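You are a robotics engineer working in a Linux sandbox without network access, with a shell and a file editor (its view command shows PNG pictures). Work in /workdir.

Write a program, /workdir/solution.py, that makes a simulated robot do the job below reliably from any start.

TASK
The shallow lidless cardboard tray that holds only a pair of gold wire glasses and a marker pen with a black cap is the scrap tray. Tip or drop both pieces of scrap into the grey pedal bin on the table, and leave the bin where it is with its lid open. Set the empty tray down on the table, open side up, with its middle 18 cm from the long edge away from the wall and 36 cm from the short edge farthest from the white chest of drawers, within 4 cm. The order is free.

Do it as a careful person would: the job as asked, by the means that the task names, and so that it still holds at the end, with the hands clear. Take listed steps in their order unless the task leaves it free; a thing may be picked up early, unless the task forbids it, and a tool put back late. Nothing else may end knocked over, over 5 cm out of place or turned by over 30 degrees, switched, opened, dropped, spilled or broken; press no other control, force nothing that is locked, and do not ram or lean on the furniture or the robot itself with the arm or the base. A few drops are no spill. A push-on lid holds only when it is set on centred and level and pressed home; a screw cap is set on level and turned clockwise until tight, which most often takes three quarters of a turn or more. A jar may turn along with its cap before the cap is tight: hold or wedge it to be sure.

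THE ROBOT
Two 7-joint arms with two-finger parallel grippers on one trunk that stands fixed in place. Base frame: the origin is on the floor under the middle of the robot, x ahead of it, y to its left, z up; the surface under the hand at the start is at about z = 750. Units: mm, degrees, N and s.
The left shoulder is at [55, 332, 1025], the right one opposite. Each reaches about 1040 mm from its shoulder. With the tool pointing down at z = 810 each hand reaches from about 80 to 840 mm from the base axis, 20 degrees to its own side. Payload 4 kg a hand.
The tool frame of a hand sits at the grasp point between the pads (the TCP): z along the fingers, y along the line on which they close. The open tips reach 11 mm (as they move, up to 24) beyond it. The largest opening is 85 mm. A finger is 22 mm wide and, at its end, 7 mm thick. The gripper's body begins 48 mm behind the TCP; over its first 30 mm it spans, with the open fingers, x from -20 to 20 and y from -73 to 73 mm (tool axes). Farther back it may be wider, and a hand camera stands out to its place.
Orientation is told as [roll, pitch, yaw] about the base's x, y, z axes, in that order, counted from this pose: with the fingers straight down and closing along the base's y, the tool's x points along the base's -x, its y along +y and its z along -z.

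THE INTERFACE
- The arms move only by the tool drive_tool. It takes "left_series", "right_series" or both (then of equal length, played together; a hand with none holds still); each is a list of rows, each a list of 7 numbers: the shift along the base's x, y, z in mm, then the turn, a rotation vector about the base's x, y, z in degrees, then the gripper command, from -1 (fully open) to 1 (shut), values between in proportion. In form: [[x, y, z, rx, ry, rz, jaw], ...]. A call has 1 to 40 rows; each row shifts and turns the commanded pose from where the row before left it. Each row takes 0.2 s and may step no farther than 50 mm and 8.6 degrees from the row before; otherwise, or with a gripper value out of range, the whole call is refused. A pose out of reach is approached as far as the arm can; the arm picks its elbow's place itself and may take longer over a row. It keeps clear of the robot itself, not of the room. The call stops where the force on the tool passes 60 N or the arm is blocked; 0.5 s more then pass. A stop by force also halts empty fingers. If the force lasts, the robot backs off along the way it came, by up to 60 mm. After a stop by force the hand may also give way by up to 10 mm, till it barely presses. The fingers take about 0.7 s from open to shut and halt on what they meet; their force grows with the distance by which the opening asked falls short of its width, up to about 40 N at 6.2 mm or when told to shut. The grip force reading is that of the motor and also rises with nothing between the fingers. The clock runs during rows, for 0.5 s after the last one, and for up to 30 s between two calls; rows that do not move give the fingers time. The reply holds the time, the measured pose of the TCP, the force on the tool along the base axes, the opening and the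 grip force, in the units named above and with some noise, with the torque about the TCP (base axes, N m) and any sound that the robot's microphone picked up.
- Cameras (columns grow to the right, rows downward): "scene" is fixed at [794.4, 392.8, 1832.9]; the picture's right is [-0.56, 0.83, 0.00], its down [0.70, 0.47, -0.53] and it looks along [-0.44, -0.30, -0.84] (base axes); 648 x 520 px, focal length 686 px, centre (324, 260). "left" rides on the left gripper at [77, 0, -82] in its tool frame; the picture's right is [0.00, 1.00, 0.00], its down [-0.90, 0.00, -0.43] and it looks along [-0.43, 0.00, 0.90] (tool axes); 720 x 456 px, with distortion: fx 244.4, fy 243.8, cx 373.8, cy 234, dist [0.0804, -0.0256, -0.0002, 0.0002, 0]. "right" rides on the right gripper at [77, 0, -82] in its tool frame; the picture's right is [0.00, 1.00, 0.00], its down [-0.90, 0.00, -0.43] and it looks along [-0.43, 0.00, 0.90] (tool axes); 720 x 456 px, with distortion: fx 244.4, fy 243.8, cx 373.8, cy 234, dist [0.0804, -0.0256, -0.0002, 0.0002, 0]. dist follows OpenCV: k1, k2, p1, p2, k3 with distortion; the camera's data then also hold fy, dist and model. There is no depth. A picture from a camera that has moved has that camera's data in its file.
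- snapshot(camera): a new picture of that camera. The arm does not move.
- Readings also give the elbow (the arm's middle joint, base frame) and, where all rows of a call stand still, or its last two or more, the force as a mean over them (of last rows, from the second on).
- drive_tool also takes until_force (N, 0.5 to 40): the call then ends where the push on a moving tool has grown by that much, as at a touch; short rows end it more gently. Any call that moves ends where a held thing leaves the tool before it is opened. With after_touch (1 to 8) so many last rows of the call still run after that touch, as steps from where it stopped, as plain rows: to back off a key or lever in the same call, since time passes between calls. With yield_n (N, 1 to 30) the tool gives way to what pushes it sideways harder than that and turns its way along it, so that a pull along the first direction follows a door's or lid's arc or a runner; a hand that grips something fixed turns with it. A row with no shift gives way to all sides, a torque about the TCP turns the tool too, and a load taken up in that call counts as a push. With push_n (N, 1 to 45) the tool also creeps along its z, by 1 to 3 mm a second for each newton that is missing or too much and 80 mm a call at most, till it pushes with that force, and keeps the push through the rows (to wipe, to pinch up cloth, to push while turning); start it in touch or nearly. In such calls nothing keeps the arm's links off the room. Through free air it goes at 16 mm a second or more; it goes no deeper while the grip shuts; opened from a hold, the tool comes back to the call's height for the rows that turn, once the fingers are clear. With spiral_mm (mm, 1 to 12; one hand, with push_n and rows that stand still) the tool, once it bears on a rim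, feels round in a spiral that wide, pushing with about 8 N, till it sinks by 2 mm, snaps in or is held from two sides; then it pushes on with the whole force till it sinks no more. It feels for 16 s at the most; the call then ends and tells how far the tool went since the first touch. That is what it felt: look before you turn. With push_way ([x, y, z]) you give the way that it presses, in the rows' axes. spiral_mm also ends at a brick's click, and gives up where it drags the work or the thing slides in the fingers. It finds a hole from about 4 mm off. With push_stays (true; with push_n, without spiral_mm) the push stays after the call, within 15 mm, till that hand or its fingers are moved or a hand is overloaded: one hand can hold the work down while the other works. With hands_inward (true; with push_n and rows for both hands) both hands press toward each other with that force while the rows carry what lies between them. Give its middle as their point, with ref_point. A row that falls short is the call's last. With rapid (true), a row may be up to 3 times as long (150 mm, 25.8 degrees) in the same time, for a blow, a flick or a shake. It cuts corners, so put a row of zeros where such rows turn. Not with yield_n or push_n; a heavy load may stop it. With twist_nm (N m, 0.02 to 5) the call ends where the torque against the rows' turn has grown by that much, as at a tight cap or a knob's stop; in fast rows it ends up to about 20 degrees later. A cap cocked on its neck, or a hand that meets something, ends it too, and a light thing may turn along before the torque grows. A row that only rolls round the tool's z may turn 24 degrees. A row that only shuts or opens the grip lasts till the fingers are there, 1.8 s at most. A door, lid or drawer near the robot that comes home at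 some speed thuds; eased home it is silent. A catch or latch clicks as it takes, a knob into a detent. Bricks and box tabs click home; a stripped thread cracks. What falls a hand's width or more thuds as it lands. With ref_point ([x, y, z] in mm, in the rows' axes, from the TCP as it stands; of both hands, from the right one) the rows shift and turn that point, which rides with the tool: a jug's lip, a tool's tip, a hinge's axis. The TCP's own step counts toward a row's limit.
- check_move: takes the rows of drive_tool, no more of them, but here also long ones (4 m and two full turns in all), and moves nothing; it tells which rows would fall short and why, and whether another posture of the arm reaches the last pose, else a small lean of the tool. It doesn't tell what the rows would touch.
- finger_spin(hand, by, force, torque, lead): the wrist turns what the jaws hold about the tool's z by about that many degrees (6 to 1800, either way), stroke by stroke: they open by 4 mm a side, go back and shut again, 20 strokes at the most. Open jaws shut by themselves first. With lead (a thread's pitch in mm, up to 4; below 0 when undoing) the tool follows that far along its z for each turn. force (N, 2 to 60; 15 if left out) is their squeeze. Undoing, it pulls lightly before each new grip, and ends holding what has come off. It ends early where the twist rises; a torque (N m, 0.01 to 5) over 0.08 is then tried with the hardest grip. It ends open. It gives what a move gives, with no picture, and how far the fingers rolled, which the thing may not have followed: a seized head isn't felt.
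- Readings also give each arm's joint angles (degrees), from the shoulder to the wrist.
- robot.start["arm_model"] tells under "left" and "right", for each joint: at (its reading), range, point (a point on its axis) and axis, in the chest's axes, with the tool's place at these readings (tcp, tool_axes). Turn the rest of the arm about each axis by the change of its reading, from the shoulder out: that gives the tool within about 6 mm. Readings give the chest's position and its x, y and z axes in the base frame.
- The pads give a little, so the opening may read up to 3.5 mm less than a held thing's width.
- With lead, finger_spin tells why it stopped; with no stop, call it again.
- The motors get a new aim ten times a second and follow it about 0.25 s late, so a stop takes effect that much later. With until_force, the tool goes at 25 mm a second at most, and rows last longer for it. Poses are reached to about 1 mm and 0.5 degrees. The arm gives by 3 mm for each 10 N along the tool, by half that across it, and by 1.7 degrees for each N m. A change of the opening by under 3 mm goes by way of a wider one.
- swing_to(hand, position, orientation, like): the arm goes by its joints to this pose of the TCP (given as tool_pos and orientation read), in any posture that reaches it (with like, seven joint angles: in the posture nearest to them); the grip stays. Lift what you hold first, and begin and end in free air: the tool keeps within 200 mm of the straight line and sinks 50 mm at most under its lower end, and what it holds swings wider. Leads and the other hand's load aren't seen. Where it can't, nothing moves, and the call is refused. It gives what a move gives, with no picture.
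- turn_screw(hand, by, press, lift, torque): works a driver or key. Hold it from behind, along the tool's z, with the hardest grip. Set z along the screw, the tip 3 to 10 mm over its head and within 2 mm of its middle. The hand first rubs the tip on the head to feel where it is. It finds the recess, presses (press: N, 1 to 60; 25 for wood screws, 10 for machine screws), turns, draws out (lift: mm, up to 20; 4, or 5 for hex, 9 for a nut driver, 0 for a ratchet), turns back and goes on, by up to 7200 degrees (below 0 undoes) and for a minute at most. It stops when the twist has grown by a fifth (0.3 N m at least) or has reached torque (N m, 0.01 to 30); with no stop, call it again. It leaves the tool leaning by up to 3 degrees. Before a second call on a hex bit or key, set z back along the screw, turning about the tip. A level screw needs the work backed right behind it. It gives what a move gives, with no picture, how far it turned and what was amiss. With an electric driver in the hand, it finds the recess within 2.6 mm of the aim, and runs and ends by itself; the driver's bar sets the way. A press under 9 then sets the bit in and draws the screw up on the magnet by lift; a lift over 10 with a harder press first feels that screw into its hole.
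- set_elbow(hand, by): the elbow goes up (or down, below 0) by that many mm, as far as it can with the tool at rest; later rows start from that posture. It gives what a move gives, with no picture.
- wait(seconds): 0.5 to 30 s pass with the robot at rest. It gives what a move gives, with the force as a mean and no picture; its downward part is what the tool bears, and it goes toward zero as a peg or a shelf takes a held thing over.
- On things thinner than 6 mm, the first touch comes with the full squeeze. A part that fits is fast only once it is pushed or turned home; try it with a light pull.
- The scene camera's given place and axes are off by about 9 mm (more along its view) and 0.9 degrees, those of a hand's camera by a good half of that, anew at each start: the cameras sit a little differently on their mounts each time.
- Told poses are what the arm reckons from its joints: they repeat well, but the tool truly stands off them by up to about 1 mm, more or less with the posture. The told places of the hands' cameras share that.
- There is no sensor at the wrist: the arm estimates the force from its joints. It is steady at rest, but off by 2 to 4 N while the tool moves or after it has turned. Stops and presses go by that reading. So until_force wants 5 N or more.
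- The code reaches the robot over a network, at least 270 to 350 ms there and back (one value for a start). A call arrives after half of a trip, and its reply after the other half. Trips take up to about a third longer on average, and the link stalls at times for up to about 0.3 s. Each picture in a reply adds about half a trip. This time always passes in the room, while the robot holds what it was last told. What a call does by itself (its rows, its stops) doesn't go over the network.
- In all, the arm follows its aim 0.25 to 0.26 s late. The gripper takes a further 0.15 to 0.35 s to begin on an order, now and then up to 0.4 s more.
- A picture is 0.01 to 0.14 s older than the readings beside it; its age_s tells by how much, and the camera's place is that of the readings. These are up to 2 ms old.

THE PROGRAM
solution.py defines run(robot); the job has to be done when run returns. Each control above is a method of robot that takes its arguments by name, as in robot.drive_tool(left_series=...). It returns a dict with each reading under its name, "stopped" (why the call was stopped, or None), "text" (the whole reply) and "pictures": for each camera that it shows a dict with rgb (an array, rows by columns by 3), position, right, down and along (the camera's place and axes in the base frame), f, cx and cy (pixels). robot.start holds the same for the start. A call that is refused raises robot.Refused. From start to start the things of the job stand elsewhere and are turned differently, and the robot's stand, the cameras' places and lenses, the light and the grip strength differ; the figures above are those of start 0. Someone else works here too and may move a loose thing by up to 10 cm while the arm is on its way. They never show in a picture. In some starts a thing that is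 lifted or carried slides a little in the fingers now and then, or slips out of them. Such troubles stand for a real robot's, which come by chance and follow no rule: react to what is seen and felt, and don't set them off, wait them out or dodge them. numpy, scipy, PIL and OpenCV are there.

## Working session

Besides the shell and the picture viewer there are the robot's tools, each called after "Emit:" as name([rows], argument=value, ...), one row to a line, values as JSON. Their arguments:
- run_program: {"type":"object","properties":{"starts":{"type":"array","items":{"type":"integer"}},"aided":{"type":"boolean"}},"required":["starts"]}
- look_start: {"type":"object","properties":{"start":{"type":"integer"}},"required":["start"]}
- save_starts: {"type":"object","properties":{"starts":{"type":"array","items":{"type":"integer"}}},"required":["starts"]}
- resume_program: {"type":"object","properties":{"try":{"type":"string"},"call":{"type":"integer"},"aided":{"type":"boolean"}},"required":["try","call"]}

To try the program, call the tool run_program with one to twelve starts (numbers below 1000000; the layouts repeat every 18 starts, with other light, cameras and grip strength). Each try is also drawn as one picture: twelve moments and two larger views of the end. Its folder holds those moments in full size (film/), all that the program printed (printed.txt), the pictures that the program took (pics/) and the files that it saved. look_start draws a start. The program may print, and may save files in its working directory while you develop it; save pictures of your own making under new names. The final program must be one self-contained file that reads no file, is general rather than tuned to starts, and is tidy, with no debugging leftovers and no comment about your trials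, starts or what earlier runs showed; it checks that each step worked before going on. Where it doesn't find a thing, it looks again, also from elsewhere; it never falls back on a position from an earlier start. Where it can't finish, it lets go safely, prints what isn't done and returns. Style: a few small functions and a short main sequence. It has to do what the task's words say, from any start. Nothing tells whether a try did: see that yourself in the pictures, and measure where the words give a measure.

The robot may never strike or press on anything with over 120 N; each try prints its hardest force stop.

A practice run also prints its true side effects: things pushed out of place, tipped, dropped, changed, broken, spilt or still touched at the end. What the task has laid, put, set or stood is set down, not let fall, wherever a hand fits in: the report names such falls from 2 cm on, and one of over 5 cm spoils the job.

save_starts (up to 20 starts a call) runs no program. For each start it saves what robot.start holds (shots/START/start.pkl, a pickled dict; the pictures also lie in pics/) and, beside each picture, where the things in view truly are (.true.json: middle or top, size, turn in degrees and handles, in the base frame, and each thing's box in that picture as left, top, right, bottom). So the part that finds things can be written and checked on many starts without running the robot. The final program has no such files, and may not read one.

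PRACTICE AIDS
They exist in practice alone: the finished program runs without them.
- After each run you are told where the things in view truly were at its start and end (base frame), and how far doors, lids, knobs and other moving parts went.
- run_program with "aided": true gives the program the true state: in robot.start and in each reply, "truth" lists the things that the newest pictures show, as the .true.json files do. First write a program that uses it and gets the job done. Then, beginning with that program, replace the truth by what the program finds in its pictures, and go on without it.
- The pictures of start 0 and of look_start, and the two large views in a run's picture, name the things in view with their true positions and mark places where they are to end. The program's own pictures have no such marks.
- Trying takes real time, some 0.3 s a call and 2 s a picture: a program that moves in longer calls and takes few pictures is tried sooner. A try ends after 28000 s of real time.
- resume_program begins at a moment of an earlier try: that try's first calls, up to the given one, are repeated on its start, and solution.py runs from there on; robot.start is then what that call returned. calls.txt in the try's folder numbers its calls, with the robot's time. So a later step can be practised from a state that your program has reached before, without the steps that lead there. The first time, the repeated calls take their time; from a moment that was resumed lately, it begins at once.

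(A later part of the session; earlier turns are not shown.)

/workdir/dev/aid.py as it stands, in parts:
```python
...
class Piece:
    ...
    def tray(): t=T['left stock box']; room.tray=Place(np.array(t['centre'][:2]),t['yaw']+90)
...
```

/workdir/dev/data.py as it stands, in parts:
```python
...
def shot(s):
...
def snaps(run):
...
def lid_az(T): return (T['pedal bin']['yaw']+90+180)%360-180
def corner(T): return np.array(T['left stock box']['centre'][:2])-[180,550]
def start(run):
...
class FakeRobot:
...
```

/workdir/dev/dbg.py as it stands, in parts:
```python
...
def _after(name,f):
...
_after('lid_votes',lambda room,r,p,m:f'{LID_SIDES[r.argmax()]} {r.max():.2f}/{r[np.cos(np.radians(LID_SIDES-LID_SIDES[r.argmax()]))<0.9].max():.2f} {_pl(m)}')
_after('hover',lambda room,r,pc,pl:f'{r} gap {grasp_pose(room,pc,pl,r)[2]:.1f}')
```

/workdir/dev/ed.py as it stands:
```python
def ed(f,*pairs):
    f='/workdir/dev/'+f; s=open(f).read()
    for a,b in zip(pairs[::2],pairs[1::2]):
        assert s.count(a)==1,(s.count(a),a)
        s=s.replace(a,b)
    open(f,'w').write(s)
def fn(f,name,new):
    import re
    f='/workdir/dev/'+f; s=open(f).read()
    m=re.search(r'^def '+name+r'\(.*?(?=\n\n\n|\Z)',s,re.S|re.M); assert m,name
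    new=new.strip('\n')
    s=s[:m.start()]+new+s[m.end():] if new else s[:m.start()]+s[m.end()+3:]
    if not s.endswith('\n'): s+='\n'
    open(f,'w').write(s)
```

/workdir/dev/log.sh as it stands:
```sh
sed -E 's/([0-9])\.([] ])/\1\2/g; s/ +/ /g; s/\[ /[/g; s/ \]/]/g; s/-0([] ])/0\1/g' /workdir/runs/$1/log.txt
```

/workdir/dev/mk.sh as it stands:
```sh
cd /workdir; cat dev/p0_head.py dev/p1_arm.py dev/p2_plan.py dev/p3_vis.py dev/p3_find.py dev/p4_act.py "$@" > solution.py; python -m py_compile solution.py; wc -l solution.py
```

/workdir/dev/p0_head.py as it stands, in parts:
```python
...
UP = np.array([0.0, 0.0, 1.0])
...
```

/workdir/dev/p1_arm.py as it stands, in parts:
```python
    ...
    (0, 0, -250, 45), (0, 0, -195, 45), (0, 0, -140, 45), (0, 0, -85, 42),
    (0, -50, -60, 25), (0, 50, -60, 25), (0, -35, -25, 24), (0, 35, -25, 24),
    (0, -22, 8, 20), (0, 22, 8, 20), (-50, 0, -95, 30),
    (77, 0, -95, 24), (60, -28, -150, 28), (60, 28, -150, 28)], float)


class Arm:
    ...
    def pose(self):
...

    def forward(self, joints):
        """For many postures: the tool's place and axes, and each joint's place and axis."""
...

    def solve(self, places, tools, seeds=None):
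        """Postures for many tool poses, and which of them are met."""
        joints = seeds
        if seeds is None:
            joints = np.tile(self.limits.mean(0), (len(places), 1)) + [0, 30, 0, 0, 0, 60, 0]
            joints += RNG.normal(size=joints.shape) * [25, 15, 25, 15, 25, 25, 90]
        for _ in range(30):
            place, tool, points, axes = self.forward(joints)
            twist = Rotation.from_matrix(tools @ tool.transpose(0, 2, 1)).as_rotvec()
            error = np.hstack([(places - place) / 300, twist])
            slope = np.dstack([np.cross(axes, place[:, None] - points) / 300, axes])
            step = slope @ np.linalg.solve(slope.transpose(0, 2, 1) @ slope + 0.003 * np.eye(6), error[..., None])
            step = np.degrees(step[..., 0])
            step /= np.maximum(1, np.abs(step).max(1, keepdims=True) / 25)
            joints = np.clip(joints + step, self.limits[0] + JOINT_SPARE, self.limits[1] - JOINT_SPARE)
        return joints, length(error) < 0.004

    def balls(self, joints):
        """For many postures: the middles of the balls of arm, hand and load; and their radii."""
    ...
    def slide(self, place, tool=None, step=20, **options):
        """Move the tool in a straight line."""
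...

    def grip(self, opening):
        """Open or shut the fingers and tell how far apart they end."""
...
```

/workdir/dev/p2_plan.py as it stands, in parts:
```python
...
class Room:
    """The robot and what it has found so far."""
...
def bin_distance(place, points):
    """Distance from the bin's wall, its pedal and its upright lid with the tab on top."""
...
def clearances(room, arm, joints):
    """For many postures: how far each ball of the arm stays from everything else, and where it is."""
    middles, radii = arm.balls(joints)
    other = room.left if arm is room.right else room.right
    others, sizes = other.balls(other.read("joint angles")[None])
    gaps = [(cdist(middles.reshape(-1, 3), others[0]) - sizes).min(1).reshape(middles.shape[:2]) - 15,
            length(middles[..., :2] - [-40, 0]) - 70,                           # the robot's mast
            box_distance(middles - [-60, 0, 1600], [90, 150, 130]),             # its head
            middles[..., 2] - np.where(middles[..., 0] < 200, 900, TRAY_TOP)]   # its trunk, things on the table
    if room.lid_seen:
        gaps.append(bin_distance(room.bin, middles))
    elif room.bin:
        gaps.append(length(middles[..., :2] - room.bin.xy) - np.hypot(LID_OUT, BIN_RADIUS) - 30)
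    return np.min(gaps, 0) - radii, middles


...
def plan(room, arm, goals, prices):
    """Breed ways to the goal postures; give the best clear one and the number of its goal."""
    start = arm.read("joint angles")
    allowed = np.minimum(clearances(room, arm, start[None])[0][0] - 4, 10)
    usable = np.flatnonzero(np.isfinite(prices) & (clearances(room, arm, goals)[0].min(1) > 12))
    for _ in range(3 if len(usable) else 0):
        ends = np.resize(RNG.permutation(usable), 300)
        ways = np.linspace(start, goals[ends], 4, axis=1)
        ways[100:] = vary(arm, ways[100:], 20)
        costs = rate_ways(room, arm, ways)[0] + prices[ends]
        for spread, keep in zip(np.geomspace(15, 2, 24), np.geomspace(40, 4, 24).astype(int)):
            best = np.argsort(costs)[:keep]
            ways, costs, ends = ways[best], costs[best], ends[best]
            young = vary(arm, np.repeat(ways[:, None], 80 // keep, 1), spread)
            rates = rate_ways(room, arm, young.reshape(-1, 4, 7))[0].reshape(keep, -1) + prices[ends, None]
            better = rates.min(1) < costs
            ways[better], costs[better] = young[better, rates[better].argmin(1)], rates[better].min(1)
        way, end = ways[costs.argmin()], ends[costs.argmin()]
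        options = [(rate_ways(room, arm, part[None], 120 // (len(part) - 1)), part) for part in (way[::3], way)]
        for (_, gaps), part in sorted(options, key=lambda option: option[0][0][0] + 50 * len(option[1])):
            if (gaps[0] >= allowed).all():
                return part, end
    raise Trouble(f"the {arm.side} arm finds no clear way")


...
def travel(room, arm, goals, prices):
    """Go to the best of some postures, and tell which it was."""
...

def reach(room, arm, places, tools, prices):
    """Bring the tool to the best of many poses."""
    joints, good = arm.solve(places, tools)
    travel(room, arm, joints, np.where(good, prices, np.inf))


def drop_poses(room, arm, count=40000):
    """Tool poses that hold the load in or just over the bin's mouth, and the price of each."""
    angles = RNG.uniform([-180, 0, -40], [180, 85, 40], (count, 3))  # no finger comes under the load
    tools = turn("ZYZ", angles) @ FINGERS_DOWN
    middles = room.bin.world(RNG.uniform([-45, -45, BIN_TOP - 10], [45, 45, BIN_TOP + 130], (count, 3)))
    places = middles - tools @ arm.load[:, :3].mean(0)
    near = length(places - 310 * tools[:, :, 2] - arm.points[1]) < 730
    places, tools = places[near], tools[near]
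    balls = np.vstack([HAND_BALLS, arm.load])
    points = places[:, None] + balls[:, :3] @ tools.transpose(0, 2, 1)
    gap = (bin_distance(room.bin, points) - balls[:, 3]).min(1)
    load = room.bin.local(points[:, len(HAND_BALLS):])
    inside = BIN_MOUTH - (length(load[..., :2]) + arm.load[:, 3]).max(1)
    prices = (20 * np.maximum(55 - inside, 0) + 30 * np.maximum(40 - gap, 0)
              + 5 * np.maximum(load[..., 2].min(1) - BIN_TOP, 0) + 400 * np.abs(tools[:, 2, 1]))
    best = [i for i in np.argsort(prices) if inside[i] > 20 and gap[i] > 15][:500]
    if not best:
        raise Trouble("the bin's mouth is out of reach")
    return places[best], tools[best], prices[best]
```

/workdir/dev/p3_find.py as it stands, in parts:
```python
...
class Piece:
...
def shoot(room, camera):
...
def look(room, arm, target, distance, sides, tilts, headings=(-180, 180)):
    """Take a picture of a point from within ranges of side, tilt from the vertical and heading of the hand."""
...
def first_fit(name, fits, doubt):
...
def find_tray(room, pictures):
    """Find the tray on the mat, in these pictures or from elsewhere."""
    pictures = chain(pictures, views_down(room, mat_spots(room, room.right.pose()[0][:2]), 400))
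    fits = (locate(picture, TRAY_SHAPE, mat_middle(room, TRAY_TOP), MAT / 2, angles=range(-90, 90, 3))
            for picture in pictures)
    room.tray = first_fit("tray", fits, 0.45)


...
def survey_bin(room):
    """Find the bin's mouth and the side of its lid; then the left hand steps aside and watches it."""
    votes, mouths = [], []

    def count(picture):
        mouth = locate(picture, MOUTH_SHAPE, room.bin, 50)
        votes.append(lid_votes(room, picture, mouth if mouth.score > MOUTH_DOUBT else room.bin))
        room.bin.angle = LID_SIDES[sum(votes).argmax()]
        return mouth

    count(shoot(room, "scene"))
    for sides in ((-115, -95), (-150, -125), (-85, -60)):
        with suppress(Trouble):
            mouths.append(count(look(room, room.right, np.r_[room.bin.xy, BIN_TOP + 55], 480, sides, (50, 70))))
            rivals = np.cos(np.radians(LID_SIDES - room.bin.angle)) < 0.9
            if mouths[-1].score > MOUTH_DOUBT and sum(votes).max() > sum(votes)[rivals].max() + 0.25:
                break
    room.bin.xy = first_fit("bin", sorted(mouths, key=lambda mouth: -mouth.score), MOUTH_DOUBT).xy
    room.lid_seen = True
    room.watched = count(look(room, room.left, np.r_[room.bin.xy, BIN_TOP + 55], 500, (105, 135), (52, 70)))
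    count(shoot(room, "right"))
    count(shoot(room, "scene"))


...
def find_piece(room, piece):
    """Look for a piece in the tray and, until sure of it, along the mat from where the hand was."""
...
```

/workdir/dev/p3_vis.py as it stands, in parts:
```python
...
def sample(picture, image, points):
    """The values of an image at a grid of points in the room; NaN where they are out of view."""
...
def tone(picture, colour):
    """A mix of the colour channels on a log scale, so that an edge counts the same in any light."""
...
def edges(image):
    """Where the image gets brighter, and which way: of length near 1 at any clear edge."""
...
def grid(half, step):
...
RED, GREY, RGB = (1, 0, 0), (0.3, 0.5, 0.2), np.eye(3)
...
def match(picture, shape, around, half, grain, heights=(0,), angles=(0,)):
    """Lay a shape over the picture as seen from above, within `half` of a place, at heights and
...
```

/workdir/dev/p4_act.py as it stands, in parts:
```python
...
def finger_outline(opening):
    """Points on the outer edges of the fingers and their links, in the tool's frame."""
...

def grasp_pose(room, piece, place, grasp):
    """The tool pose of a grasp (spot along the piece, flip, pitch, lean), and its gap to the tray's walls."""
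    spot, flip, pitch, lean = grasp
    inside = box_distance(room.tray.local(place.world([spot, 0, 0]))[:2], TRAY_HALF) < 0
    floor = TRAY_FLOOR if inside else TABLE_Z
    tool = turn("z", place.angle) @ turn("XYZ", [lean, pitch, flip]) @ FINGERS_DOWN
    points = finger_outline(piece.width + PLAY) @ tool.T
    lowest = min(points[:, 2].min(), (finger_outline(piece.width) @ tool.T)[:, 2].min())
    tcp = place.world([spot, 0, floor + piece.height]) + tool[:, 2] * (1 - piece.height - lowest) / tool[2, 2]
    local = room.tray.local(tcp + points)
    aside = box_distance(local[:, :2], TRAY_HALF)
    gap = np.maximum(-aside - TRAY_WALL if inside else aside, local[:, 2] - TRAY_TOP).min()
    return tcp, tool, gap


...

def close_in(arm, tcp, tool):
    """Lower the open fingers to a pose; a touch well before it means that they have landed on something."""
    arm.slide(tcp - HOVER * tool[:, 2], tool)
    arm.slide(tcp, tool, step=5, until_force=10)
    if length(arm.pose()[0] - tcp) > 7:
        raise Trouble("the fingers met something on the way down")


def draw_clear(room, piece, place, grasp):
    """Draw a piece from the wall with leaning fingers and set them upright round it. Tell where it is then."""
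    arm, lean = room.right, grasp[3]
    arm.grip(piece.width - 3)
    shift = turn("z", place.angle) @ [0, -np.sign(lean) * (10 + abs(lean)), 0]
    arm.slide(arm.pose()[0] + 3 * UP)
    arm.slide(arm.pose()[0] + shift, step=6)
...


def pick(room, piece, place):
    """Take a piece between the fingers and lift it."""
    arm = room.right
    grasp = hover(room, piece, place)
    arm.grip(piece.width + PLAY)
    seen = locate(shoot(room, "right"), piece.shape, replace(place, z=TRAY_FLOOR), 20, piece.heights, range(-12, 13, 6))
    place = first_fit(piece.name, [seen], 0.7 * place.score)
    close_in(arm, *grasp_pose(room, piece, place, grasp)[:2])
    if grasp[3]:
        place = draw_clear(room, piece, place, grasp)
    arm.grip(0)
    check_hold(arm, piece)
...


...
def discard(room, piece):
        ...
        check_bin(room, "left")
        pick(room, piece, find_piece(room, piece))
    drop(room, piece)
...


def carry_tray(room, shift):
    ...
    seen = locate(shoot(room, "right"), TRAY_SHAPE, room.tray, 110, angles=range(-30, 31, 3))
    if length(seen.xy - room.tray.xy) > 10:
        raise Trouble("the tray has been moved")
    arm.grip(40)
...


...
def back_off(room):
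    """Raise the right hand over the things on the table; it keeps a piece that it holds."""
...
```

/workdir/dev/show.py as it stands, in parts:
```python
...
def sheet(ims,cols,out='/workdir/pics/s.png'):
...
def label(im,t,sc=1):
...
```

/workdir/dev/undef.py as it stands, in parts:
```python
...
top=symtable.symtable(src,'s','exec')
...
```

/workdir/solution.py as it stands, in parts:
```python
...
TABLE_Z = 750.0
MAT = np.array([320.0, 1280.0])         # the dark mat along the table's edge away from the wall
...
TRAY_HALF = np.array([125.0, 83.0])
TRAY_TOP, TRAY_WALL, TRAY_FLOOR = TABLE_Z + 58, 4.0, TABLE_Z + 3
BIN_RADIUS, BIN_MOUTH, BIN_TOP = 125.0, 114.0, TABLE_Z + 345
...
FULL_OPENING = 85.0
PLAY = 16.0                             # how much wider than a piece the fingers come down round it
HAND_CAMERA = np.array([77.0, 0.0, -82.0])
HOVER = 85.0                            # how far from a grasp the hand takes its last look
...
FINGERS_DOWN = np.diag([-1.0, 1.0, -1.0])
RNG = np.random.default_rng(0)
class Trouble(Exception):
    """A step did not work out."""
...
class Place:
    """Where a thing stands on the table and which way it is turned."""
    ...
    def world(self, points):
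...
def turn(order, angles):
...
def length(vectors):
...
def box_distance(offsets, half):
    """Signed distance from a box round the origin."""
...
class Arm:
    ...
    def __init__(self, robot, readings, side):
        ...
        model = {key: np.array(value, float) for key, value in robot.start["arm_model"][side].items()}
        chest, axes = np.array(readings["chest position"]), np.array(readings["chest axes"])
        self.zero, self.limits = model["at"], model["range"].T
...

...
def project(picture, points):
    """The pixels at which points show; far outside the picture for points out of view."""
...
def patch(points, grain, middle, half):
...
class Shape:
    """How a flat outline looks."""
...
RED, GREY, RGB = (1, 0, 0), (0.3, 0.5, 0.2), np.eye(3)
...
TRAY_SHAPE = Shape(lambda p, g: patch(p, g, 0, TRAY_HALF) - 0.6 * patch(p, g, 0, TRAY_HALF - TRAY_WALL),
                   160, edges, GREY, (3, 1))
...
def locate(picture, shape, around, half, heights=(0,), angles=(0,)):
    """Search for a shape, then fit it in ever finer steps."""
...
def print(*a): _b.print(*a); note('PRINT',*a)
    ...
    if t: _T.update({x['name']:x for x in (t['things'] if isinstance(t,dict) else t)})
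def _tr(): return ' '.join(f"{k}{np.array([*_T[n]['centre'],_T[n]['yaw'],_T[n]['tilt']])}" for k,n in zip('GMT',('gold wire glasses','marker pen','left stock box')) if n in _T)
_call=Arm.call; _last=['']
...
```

View /workdir/pics/s.png

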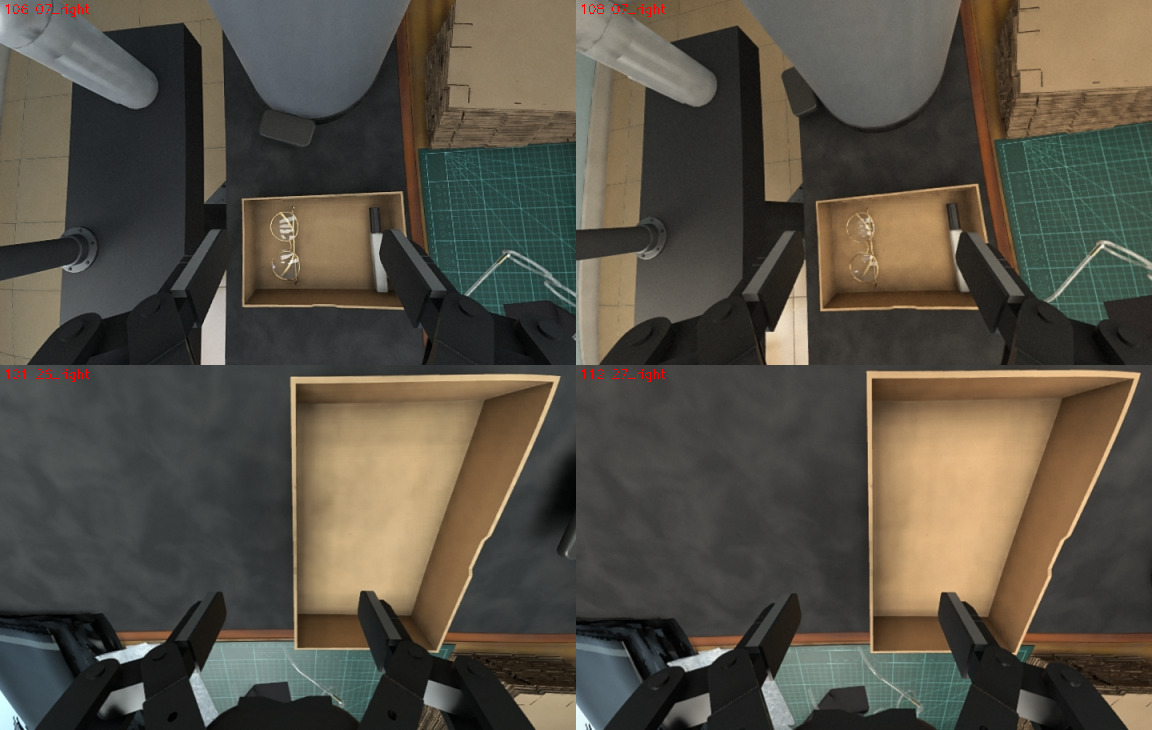

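```bash
cd /workdir; bash dev/mk.sh >/dev/null; cp solution.py dev/sol.py; cat > dev/t_tray.py <<'E'
import sys,glob; sys.path.insert(0,'/workdir/dev')
from sol import *; from data import *
np.set_printoptions(precision=2,suppress=True,linewidth=200)
PL=Shape(lambda p,g: patch(p,g,0,TRAY_HALF),160,edges,RED,(3,2))
rows=[]
for run in sorted(glob.glob('/workdir/runs/011*')):
    run=run.split('/')[-1]; d,T=start(run); c=corner(T)
    for s in snaps(run)[:30]:
        if 'right' not in s['name']: continue
        t=np.array(s['T']['left stock box']['centre'][:2]); p=s['pic']
        px=project(p,Place(t,0).world([(x*125,y*83,808) for x in(-1,1) for y in(-1,1)])); vis=((px>0)&(px<[720,456])).all(1).sum()
        if p['along'][2]>-0.8: continue
        mid=Place(c+MAT/2,0,TRAY_TOP); out=[]
        for sh in (PL,TRAY_SHAPE):
            f=locate(p,sh,mid,MAT/2,angles=range(-12,13,3)); out+=[length(f.xy-t),f.score]
        rows.append((run[9:],s['name'][4:6],vis,int(p['position'][2]),*out))
import pickle; pickle.dump(rows,open('/tmp/tray.pkl','wb'))
a=np.array([r[2:] for r in rows],float)
for k,n in ((2,'plain'),(4,'band')):
    ok=a[:,k]<15
    print(n,'true full view',np.percentile(a[ok&(a[:,0]==4),k+1],[0,5,25,50,100]),'false',np.sort(a[~ok,k+1])[-6:],'missed in full view',[r[:2] for r,o in zip(rows,ok) if not o and r[2]==4])
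    near=ok&(a[:,1]<1040)&(a[:,1]>1000); print(' err near',np.percentile(a[near,k],[50,90,100]))
print([ (r[0],r[1],r[3],round(r[5],2)) for r in rows if r[2]==4 and r[5]<0.62])
E
time python dev/t_tray.py
```

```text
plain true full view [0.31 0.6  0.72 0.75 0.88] false [0.54 0.54 0.56 0.57 0.64 0.83] missed in full view [('101', '26'), ('101', '29'), ('102', '01'), ('102', '16'), ('106', '01'), ('106', '06'), ('106', '07'), ('106', '08'), ('106', '14'), ('106', '15'), ('106', '16'), ('106', '22'), ('106', '23'), ('106', '24'), ('106', '30'), ('108', '01'), ('108', '06'), ('108', '07'), ('108', '08'), ('108', '14'), ('108', '15'), ('108', '16'), ('108', '22'), ('108', '24'), ('108', '30'), ('111', '26'), ('112', '27'), ('112', '30'), ('113', '06')]
 err near [1.57 3.16 3.59]
band true full view [0.25 0.29 0.54 0.86 0.9 ] false [0.32 0.37 0.49 0.52 0.53 0.55] missed in full view [('101', '26'), ('101', '29'), ('102', '16'), ('112', '27'), ('112', '30')]
 err near [1.28 2.08 2.48]
[('100', '01', 1211, 0.61), ('101', '26', 969, 0.5), ('101', '29', 969, 0.54), ('102', '16', 1272, 0.34), ('103', '01', 1210, 0.6), ('103', '26', 963, 0.55), ('104', '26', 963, 0.59), ('106', '01', 1211, 0.52), ('106', '06', 1150, 0.52), ('106', '07', 1125, 0.43), ('106', '08', 1125, 0.43), ('106', '14', 1150, 0.54), ('106', '15', 1120, 0.5), ('106', '16', 1120, 0.51), ('106', '22', 1150, 0.54), ('106', '23', 1126, 0.48), ('106', '24', 1126, 0.48), ('106', '30', 1149, 0.53), ('108', '01', 1211, 0.45), ('108', '06', 1149, 0.41), ('108', '07', 1119, 0.35), ('108', '08', 1119, 0.35), ('108', '14', 1150, 0.44), ('108', '15', 1114, 0.34), ('108', '16', 1114, 0.34), ('108', '22', 1149, 0.44), ('108', '23', 1120, 0.31), ('108', '24', 1120, 0.31), ('108', '30', 1150, 0.42), ('111', '26', 968, 0.49), ('112',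 '27', 965, 0.54), ('112', '30', 965, 0.54), ('113', '01', 1211, 0.6), ('113', '06', 1070, 0.45)]
real	2m18.121s
user	2m15.148s
sys	0m3.303s
```

```bash
cd /workdir; cat > dev/t_tray2.py <<'E'
import sys,glob; sys.path.insert(0,'/workdir/dev')
from sol import *; from data import *; from show import *
ims=[]
for run,k in (('011_start101',26),('011_start108',7)):
    s=snaps(run)[k-1]; p=s['pic']; t=np.array(s['T']['left stock box']['centre'][:2])
    at=Place(t,0,TRAY_TOP); pts=at.world(grid((200,150),1))+TRAY_TOP*UP
    im=np.nan_to_num(sample(p,p['rgb'],pts))[:,:,::-1].astype(np.uint8).copy(); cv2.rectangle(im,(75,67),(325,233),(0,255,0),1)
    e=edges(sample(p,tone(p,GREY),pts)); ims+=[label(im,run,1.4),label(np.dstack([128+127*e.real,128+127*e.imag,128+0*e.real]),'',1.4)]
    for g in (3,2,1):
        f=match(p,TRAY_SHAPE,at,60,g,range(-12,13,4)); print(run,g,f.xy-t,f.z,round(f.score,2), round(match(p,TRAY_SHAPE,at,6,g).score,2))
sheet(ims,2)
E
python dev/t_tray2.py
```

```text
011_start101 3 [21.  0.] 808.0 0.45 0.43
011_start101 2 [ 0. -2.] 808.0 0.54 0.54
011_start101 1 [ 1. -1.] 808.0 0.64 0.64
011_start108 3 [ 3. -3.] 816.0 0.7 0.58
011_start108 2 [ 4. -4.] 816.0 0.75 0.48
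011_start108 1 [ 4. -3.] 816.0 0.78 0.29
```

View /workdir/pics/s.png

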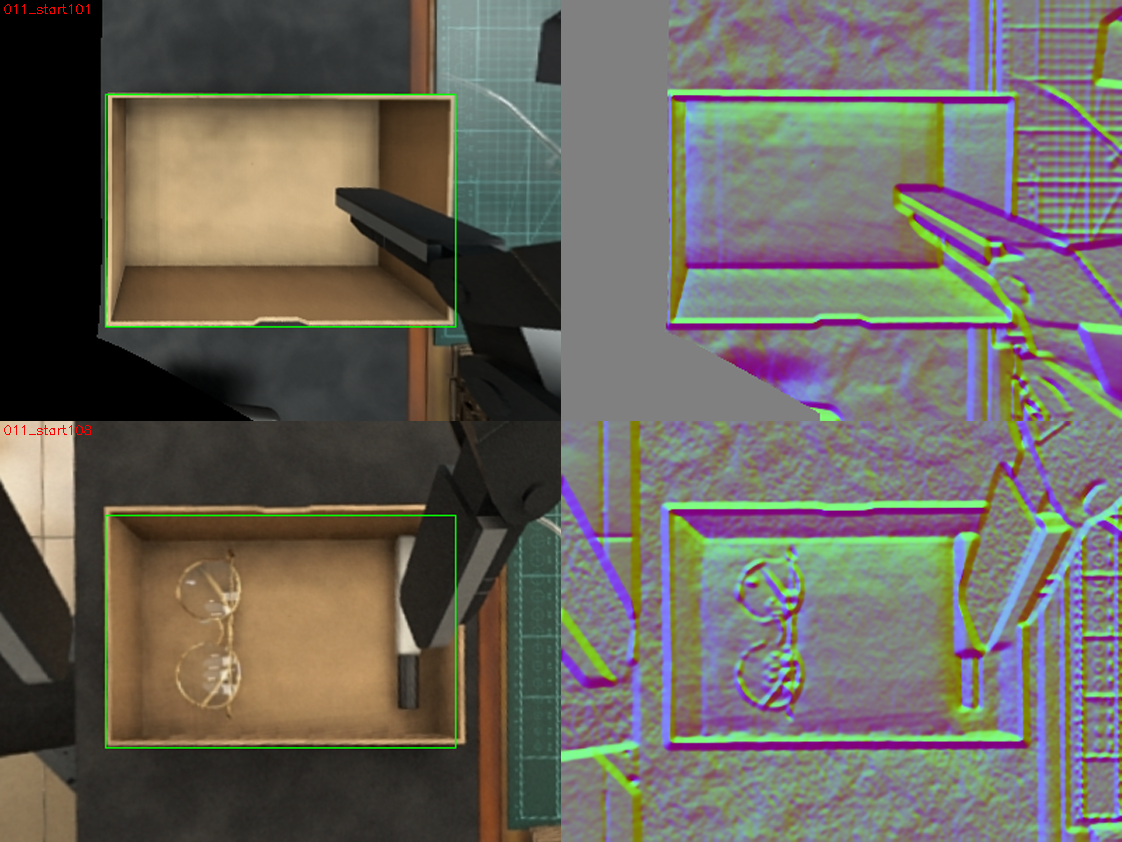

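```bash
cd /workdir; cat > dev/t_dq.py <<'E'
import sys,glob,re; sys.path.insert(0,'/workdir/dev')
from sol import *; from data import *
np.set_printoptions(precision=0,suppress=True,linewidth=200)
nums=lambda s:np.array(re.findall(r'-?\d+\.?\d*',s),float)
for run in sorted(glob.glob('/workdir/runs/'+sys.argv[1]+'*')):
    room=Room(FakeRobot(pickle.load(open(run+'/start.pkl','rb'))))
    for l in open(run+'/log.txt'):
        b=re.findall(r'\[[^\]]*\]',l)
        if 'DQ[' in l:
            arm=room.left if ' sw l' in l else room.right; d,q=map(nums,re.findall(r'\[[^\]]*\]',l.split('DQ')[1])[:2])
            P=arm.forward(np.array([q,q+d]))[2]; print(run[-3:],arm.side,'DQ elbow',P[0,3],'->',P[1,3],'wrist',P[0,5])
        if 'REFUSED' in l:
            arm=room.left if 'left' in l else room.right; q=np.array([nums(b[0]),nums(b[1])]); f=arm.forward(q); print(run[-3:],'REF elbow',f[2][0,3],f[2][1,3],'wrist',f[2][0,5],f[2][1,5],'tcp',f[0][0],f[0][1],q[1])
print(room.left.limits,room.left.points[:2])
E
python dev/t_dq.py 011; bash dev/log.sh 011_start112 | grep " sw l"
```

```text
100 REF elbow [  24. -347. 1444.] [ 120. -267. 1437.] wrist [ 245. -126. 1419.] [ 249.  -21. 1290.] tcp [ 372.  114. 1269.] [ 435.  200. 1179.] [ 50.  12. -10. 106. -56. -12.  30.]
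100 right DQ elbow [  49. -330. 1446.] -> [  50. -327. 1446.] wrist [ 352. -404. 1401.]
102 left DQ elbow [-206.  571. 1245.] -> [-213.  485. 1305.] wrist [ -57.  683. 1497.]
107 left DQ elbow [-153.  693. 1028.] -> [-217.  589. 1208.] wrist [ -22.  825. 1283.]
109 left DQ elbow [-186.  639. 1172.] -> [-116.  389. 1403.] wrist [ -51.  697. 1450.]
112 left DQ elbow [-199.  566. 1258.] -> [-175.  477. 1342.] wrist [ -22.  722. 1466.]
112 REF elbow [ 110. -277. 1439.] [ 211. -153. 1375.] wrist [ 244.  -58. 1620.] [ 320.   51. 1588.] tcp [ 383.  162. 1452.] [ 407.  323. 1468.] [ 51.  34. -28.  15.   9.  66. -11.]
[[-175. -126. -175.    2. -175. -117. -175.]
 [ 175.  126.  175.  145.  175.  117.  175.]] [[  60.  330.  896.]
 [  65.  329. 1025.]]
 sw l 61 [400 431 1365] [-33 -15 43] F [3 0 2] w 85.1 
 sw l 63 [331 475 1359] [-40 11 67] F [4 0 1] w 85.1 
 sw l 68 [199 547 1335] [56 41 -153] F [6 4 0] w 85.1 DQ[-11 15 22 0 -20 7 23][41 -57 52 74 -5 99 6] 
```

```bash
cd /workdir/dev && cp p4_act.py old/p4_act_straddle.py && python - <<'E'
from ed import *
fn('p4_act.py','grasp_pose','''
def wall_distance(room, points):
    """Distance from the tray's walls and from the bin."""
    aside = np.abs(box_distance(room.tray.local(points)[..., :2], TRAY_HALF) + TRAY_WALL / 2) - TRAY_WALL / 2
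    return np.minimum(np.maximum(aside, points[..., 2] - TRAY_TOP), bin_distance(room.bin, points))


def finger_pose(room, piece, place, opening, stance):
    """The tool pose with the fingertips just over the floor by a piece, and the fingers' gap to any wall.
    A stance is: along the piece, across it, flip, pitch and lean."""
    along, across, flip, pitch, lean = stance
    inside = box_distance(room.tray.local(place.world([0, 0, 0]))[:2], TRAY_HALF) < 0
    tool = turn("z", place.angle) @ turn("XYZ", [lean, pitch, flip]) @ FINGERS_DOWN
    points = finger_outline(opening) @ tool.T
    lowest = min(points[:, 2].min(), (finger_outline(min(opening, piece.width)) @ tool.T)[:, 2].min())
    tcp = place.world([along, across, (TRAY_FLOOR if inside else TABLE_Z) + piece.height])
    tcp += tool[:, 2] * (1 - piece.height - lowest) / tool[2, 2]
    local = room.tray.local(tcp + points)
    aside = box_distance(local[:, :2], TRAY_HALF)
    gaps = np.maximum(-aside - TRAY_WALL if inside else aside, local[:, 2] - TRAY_TOP)
    return tcp, tool, min(gaps.min(), bin_distance(room.bin, tcp + points).min())
''')
fn('p4_act.py','hover','''
def hover(room, piece, place, opening, stances, prices):
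    """Bring the hand over the best stance that it reaches and look again. Give the piece's place and the tool pose."""
    arm = room.right
    tcps, tools, gaps = map(np.array, zip(*(finger_pose(room, piece, place, opening, stance) for stance in stances)))
    prices = prices + 1000 * np.maximum(2 - gaps, 0)
    tries = np.tile(np.arange(len(stances)), 1 + 600 // len(stances))
    low, good = arm.solve(tcps[tries], tools[tries])
    high, fine = arm.solve((tcps - HOVER * tools[:, :, 2])[tries], tools[tries], low)
    middles, radii = arm.balls(low)
    good &= fine & ((bin_distance(room.bin, middles) - radii)[:, :-FINGER_BALLS].min(1) > 5)
    stance = stances[tries[travel(room, arm, high, np.where(good, prices[tries], np.inf))]]
    picture = shoot(room, "right")
    seen = locate(picture, piece.shape, replace(place, z=TRAY_FLOOR), 15, piece.heights, range(-12, 13, 6))
    place = first_fit(piece.name, [seen], 0.7 * place.score)
    arm.grip(opening)
    return place, *finger_pose(room, piece, place, opening, stance)[:2]
''')
fn('p4_act.py','draw_clear','''
def rake(room, piece, place):
    """Draw a piece from a wall with the shut fingertips: from behind it if they fit in there, else from on top."""
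    arm = room.right
    side = min((-1, 1), key=lambda side: wall_distance(room, place.world([0, 5 * side, TRAY_FLOOR])))
    behind = [0, piece.width / 2 + 11, 0, 0, 0]
    changes = np.array(list(product((0, -30, 30), range(0, -18, -3), (0, 180), (0, -20, 20), range(8, 33, 4))))
    stances, prices = (behind + changes) * [1, side, 1, 1, side], np.abs(changes) @ [20, 200, 0, 60, 40]
    place, tcp, tool = hover(room, piece, place, 0, stances, prices)
    close_in(arm, tcp + 35 * UP, tool)
    on_top = arm.slide(tcp + 3 * UP, step=2, until_force=6) and arm.pose()[0][2] > tcp[2] + 8
    stroke = turn("z", place.angle) @ ([0, -22 * side, -6] if on_top else [0, -35 * side, 0])
    arm.slide(arm.pose()[0] + stroke, step=3, until_force=20)
    back_off(room)
''')
fn('p4_act.py','close_in','''
def close_in(arm, tcp, tool):
    """Lower the fingers along themselves to a pose; a touch well before it means that they have landed on something."""
    arm.slide(tcp + tool[:, 2] * ((arm.pose()[0] - tcp) @ tool[:, 2]), tool)
    arm.slide(tcp, tool, step=5, until_force=10)
    if length(arm.pose()[0] - tcp) > 7:
        raise Trouble("the fingers met something on the way down")
''')
ed('p4_act.py','''def pick(room, piece, place):
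    """Take a piece between the fingers and lift it."""
    arm = room.right
    grasp = hover(room, piece, place)
    arm.grip(piece.width + PLAY)
    seen = locate(shoot(room, "right"), piece.shape, replace(place, z=TRAY_FLOOR), 20, piece.heights, range(-12, 13, 6))
    place = first_fit(piece.name, [seen], 0.7 * place.score)
    close_in(arm, *grasp_pose(room, piece, place, grasp)[:2])
    if grasp[3]:
        place = draw_clear(room, piece, place, grasp)
''','''def pick(room, piece):
    """Find a piece, make room for the fingers round it, take it and lift it."""
    arm, opening = room.right, piece.width + PLAY
    stances = np.array(list(product(piece.spots, [0], (0, 180), (0, -15, 15, -30, 30), (0, -4, 4, -8, 8))))
    place = find_piece(room, piece)
    for _ in range(3):
        if max(finger_pose(room, piece, place, opening, stance)[2] for stance in stances) < 1:
            rake(room, piece, place)
            place = find_piece(room, piece)
    place, tcp, tool = hover(room, piece, place, opening, stances, np.abs(stances) @ [15, 0, 0, 60, 100])
    close_in(arm, tcp, tool)
''','pick(room, piece, find_piece(room, piece))','pick(room, piece)','''    if length(seen.xy - room.tray.xy) > 10:
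''','''    if box_distance(room.tray.local(seen.world([0, 0, 0]))[:2], (30, 8)) > 0:
''')
ed('p1_arm.py','''    (0, -50, -60, 25), (0, 50, -60, 25), (0, -35, -25, 24), (0, 35, -25, 24),
    (0, -22, 8, 20), (0, 22, 8, 20), (-50, 0, -95, 30),
    (77, 0, -95, 24), (60, -28, -150, 28), (60, 28, -150, 28)], float)
''','''    (-50, 0, -95, 30), (77, 0, -95, 24), (60, -28, -150, 28), (60, 28, -150, 28),
    (0, -50, -60, 25), (0, 50, -60, 25), (0, -35, -25, 24), (0, 35, -25, 24), (0, -22, 8, 20), (0, 22, 8, 20)], float)
FINGER_BALLS = 6                        # so many of them, at the end, are the fingers
''')
ed('p2_plan.py','''    usable = np.flatnonzero(np.isfinite(prices) & (clearances(room, arm, goals)[0].min(1) > 12))
''','''    prices = np.where(clearances(room, arm, goals)[0].min(1) > 12, prices, np.inf)
    usable = np.flatnonzero(prices < prices.min() + 1500)
''','''            length(middles[..., :2] - [-40, 0]) - 70, ''','''            middles[..., 0] + 150,                                              # the room behind the robot
            length(middles[..., :2] - [-40, 0]) - 70, ''')
ed('p3_find.py','MAT / 2, angles=range(-90, 90, 3))','MAT / 2, (-9, 0, 9), range(-90, 90, 3))','500, (105, 135), (52, 70)','460, (85, 135), (52, 72)')
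ed('dbg.py',"_after('hover',lambda room,r,pc,pl:f'{r} gap {grasp_pose(room,pc,pl,r)[2]:.1f}')","""_fp=finger_pose; _S=[0]
def finger_pose(*a): r=_fp(*a); _S[0]=(a[-1],r[2]); return r
_after('hover',lambda room,r,pc,pl,op,*a:f'open {op} {_S[0][0]} gap {_S[0][1]:.1f}')""")
E
cd ..; bash dev/mk.sh && python dev/undef.py | grep -v "unused local"; cp solution.py dev/sol.py; cat > dev/t_left.py <<'E'
import sys,glob,time; sys.path.insert(0,'/workdir/dev')
import sol; from sol import *; from data import *
np.set_printoptions(precision=0,suppress=True,linewidth=200)
def trav(room,arm,goals,prices):
    t=time.process_time(); way,end=plan(room,arm,goals,prices); f=arm.forward(way[-1:])
    print(np.isfinite(prices).sum(),(np.isfinite(prices)&(clearances(room,arm,goals)[0].min(1)>12)).sum(),len(way),f[0][0],f[2][0,3],round(time.process_time()-t,1)); return end
sol.travel=trav; sol.shoot=lambda *a:None
for s in range(18):
    d,T=shot(s); room=Room(FakeRobot(d)); room.bin=Place(np.array(T['pedal bin']['centre'][:2]),lid_az(T),BIN_TOP); room.lid_seen=True
    print(s,end=' ')
    try: look(room,room.left,np.r_[room.bin.xy,BIN_TOP+55],460,(85,135),(52,72))
    except Trouble as e: print(e)
E
python dev/t_left.py
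```

```text
884 solution.py
unused globals {'run'}
long lines []
0 25 3 4 [ 287.  560. 1303.] [ -39.  712. 1171.] 1.6
1 16 1 4 [ 295.  611. 1217.] [ -71.  712. 1142.] 1.5
2 36 31 4 [ 418.  482. 1325.] [  27.  505. 1406.] 1.5
3 12 4 4 [ 324.  599. 1272.] [ -20.  725. 1147.] 1.3
4 14 1 4 [ 225.  572. 1241.] [ -51.  735. 1004.] 1.2
5 26 3 4 [ 312.  518. 1302.] [ -15.  708. 1194.] 1.1
6 13 1 4 [ 271.  578. 1222.] [-24. 741. 994.] 1.2
7 17 4 4 [ 264.  509. 1332.] [ -63.  674. 1234.] 1.1
8 15 3 4 [ 274.  586. 1229.] [  -3.  746. 1009.] 1.2
9 22 3 4 [ 273.  578. 1250.] [ -27.  738. 1082.] 1.1
10 20 1 4 [ 304.  576. 1211.] [ 35. 749. 992.] 1.1
11 the left arm finds no clear way
12 14 1 4 [ 199.  549. 1245.] [ -72.  730. 1021.] 1.1
13 40 19 4 [ 357.  495. 1311.] [ -19.  508. 1398.] 1.1
14 17 5 4 [ 334.  545. 1314.] [ -44.  623. 1308.] 1.2
15 10 1 4 [ 292.  611. 1243.] [ -55.  726. 1110.] 1.3
16 the left arm finds no clear way
17 the left arm finds no clear way
```

```bash
cd /workdir/dev && python - <<'E'
from ed import *
fn('p3_find.py','look','''
def look(room, arm, target, distance, sides, tilts, headings=(-180, 180), squints=(0, 0)):
    """Take a picture of a point from within ranges of side, tilt from the vertical, heading of the hand,
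    and angle of the point to the left or right of the picture's middle."""
    side, tilt, heading, squint = (RNG.uniform(*span, 4000) for span in (sides, tilts, headings, squints))
    views = turn("ZYZ", np.c_[side, tilt, heading - side])
    tools = views @ turn("x", squint) @ turn("y", 11) @ FINGERS_DOWN    # the fingers show below the point
    reach(room, arm, target + distance * views[:, :, 2] - tools @ HAND_CAMERA, tools, 60 * tilt + 10 * np.abs(squint))
    if arm.opening < FULL_OPENING and not len(arm.load):
        arm.grip(FULL_OPENING)
    return shoot(room, arm.side)
''')
fn('p2_plan.py','reach','''
def reach(room, arm, places, tools, prices):
    """Bring the tool to the best of many poses."""
    near = np.flatnonzero(arm.spans(places, tools))[:500]
    if not len(near):
        raise Trouble(f"the {arm.side} arm does not reach that far")
    joints, good = arm.solve(places[near], tools[near])
    travel(room, arm, joints, np.where(good, prices[near], np.inf))
''')
ed('p2_plan.py',"near = length(places - 310 * tools[:, :, 2] - arm.points[1]) < 730","near = arm.spans(places, tools)",
" and gap[i] > 15][:500]\n    if not best:\n        raise Trouble(\"the bin's mouth is out of reach\")\n"," and gap[i] > 15]\n")
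ed('p1_arm.py','''    def solve(self''','''    def spans(self, places, tools):
        """Which tool poses put the wrist within the arm's length of the shoulder."""
        return length(places - 310 * tools[:, :, 2] - self.points[1]) < 730

    def solve(self''')
ed('p3_find.py','''    room.watched = count(look(room, room.left, np.r_[room.bin.xy, BIN_TOP + 55], 460, (85, 135), (52, 72)))
''','''    room.watched = count(look(room, room.left, room.bin.world(top), 480, (90, 125), (52, 70), squints=(-30, 30)))
''','''count(look(room, room.right, np.r_[room.bin.xy, BIN_TOP + 55], 480''','''count(look(room, room.right, room.bin.world(top), 480''','''    votes, mouths = [], []
''','''    votes, mouths, top = [], [], (BIN_TOP + 55) * UP
''')
E
cd ..; bash dev/mk.sh && python dev/undef.py | grep -v "unused local"; cp solution.py dev/sol.py; sed -i 's/460,(85,135),(52,72))/480,(90,125),(52,70),squints=(-30,30))/' dev/t_left.py; python dev/t_left.py; bash dev/mk.sh dev/dbg.py
```

```text
890 solution.py
unused globals {'run'}
long lines []
0 40 20 4 [ 378.  633. 1308.] [  61.  747. 1086.] 1.4
1 37 15 4 [ 374.  629. 1342.] [ -27.  606. 1330.] 1.2
2 103 99 4 [ 439.  487. 1376.] [  65.  618. 1332.] 1.1
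3 40 20 4 [ 398.  639. 1334.] [  96.  740. 1116.] 1.2
4 33 17 4 [ 359.  652. 1342.] [ -12.  527. 1390.] 1.1
5 30 11 4 [ 328.  528. 1345.] [ -35.  676. 1246.] 1.2
6 34 17 4 [ 252.  506. 1386.] [  13.  728. 1154.] 1.1
7 30 12 4 [ 356.  572. 1360.] [ -47.  600. 1330.] 1.1
8 33 16 4 [ 294.  542. 1385.] [ -56.  647. 1276.] 1.1
9 28 8 4 [ 368.  612. 1325.] [  52.  732. 1150.] 1.7
10 31 10 4 [ 466.  631. 1256.] [  86.  707. 1210.] 1.3
11 19 9 4 [ 337.  579. 1446.] [ -45.  518. 1387.] 1.2
12 21 6 4 [ 328.  610. 1336.] [ -65.  626. 1297.] 1.1
13 52 42 4 [ 352.  457. 1402.] [ -32.  458. 1415.] 1.2
14 35 15 4 [ 497.  636. 1318.] [ 120.  704. 1208.] 1.3
15 39 21 4 [ 353.  558. 1438.] [ -20.  448. 1421.] 1.2
16 7 1 4 [ 320.  683. 1338.] [  10.  737. 1121.] 1.2
17 24 5 4 [ 379.  645. 1310.] [ -14.  612. 1329.] 1.3
936 solution.py
```

```bash
cd /workdir; sed -i 's/480, (90, 125), (52, 70), squints=(-30, 30)/470, (90, 130), (52, 72), squints=(-35, 35)/' dev/p3_find.py; bash dev/mk.sh dev/dbg.py
```

```text
936 solution.py
```

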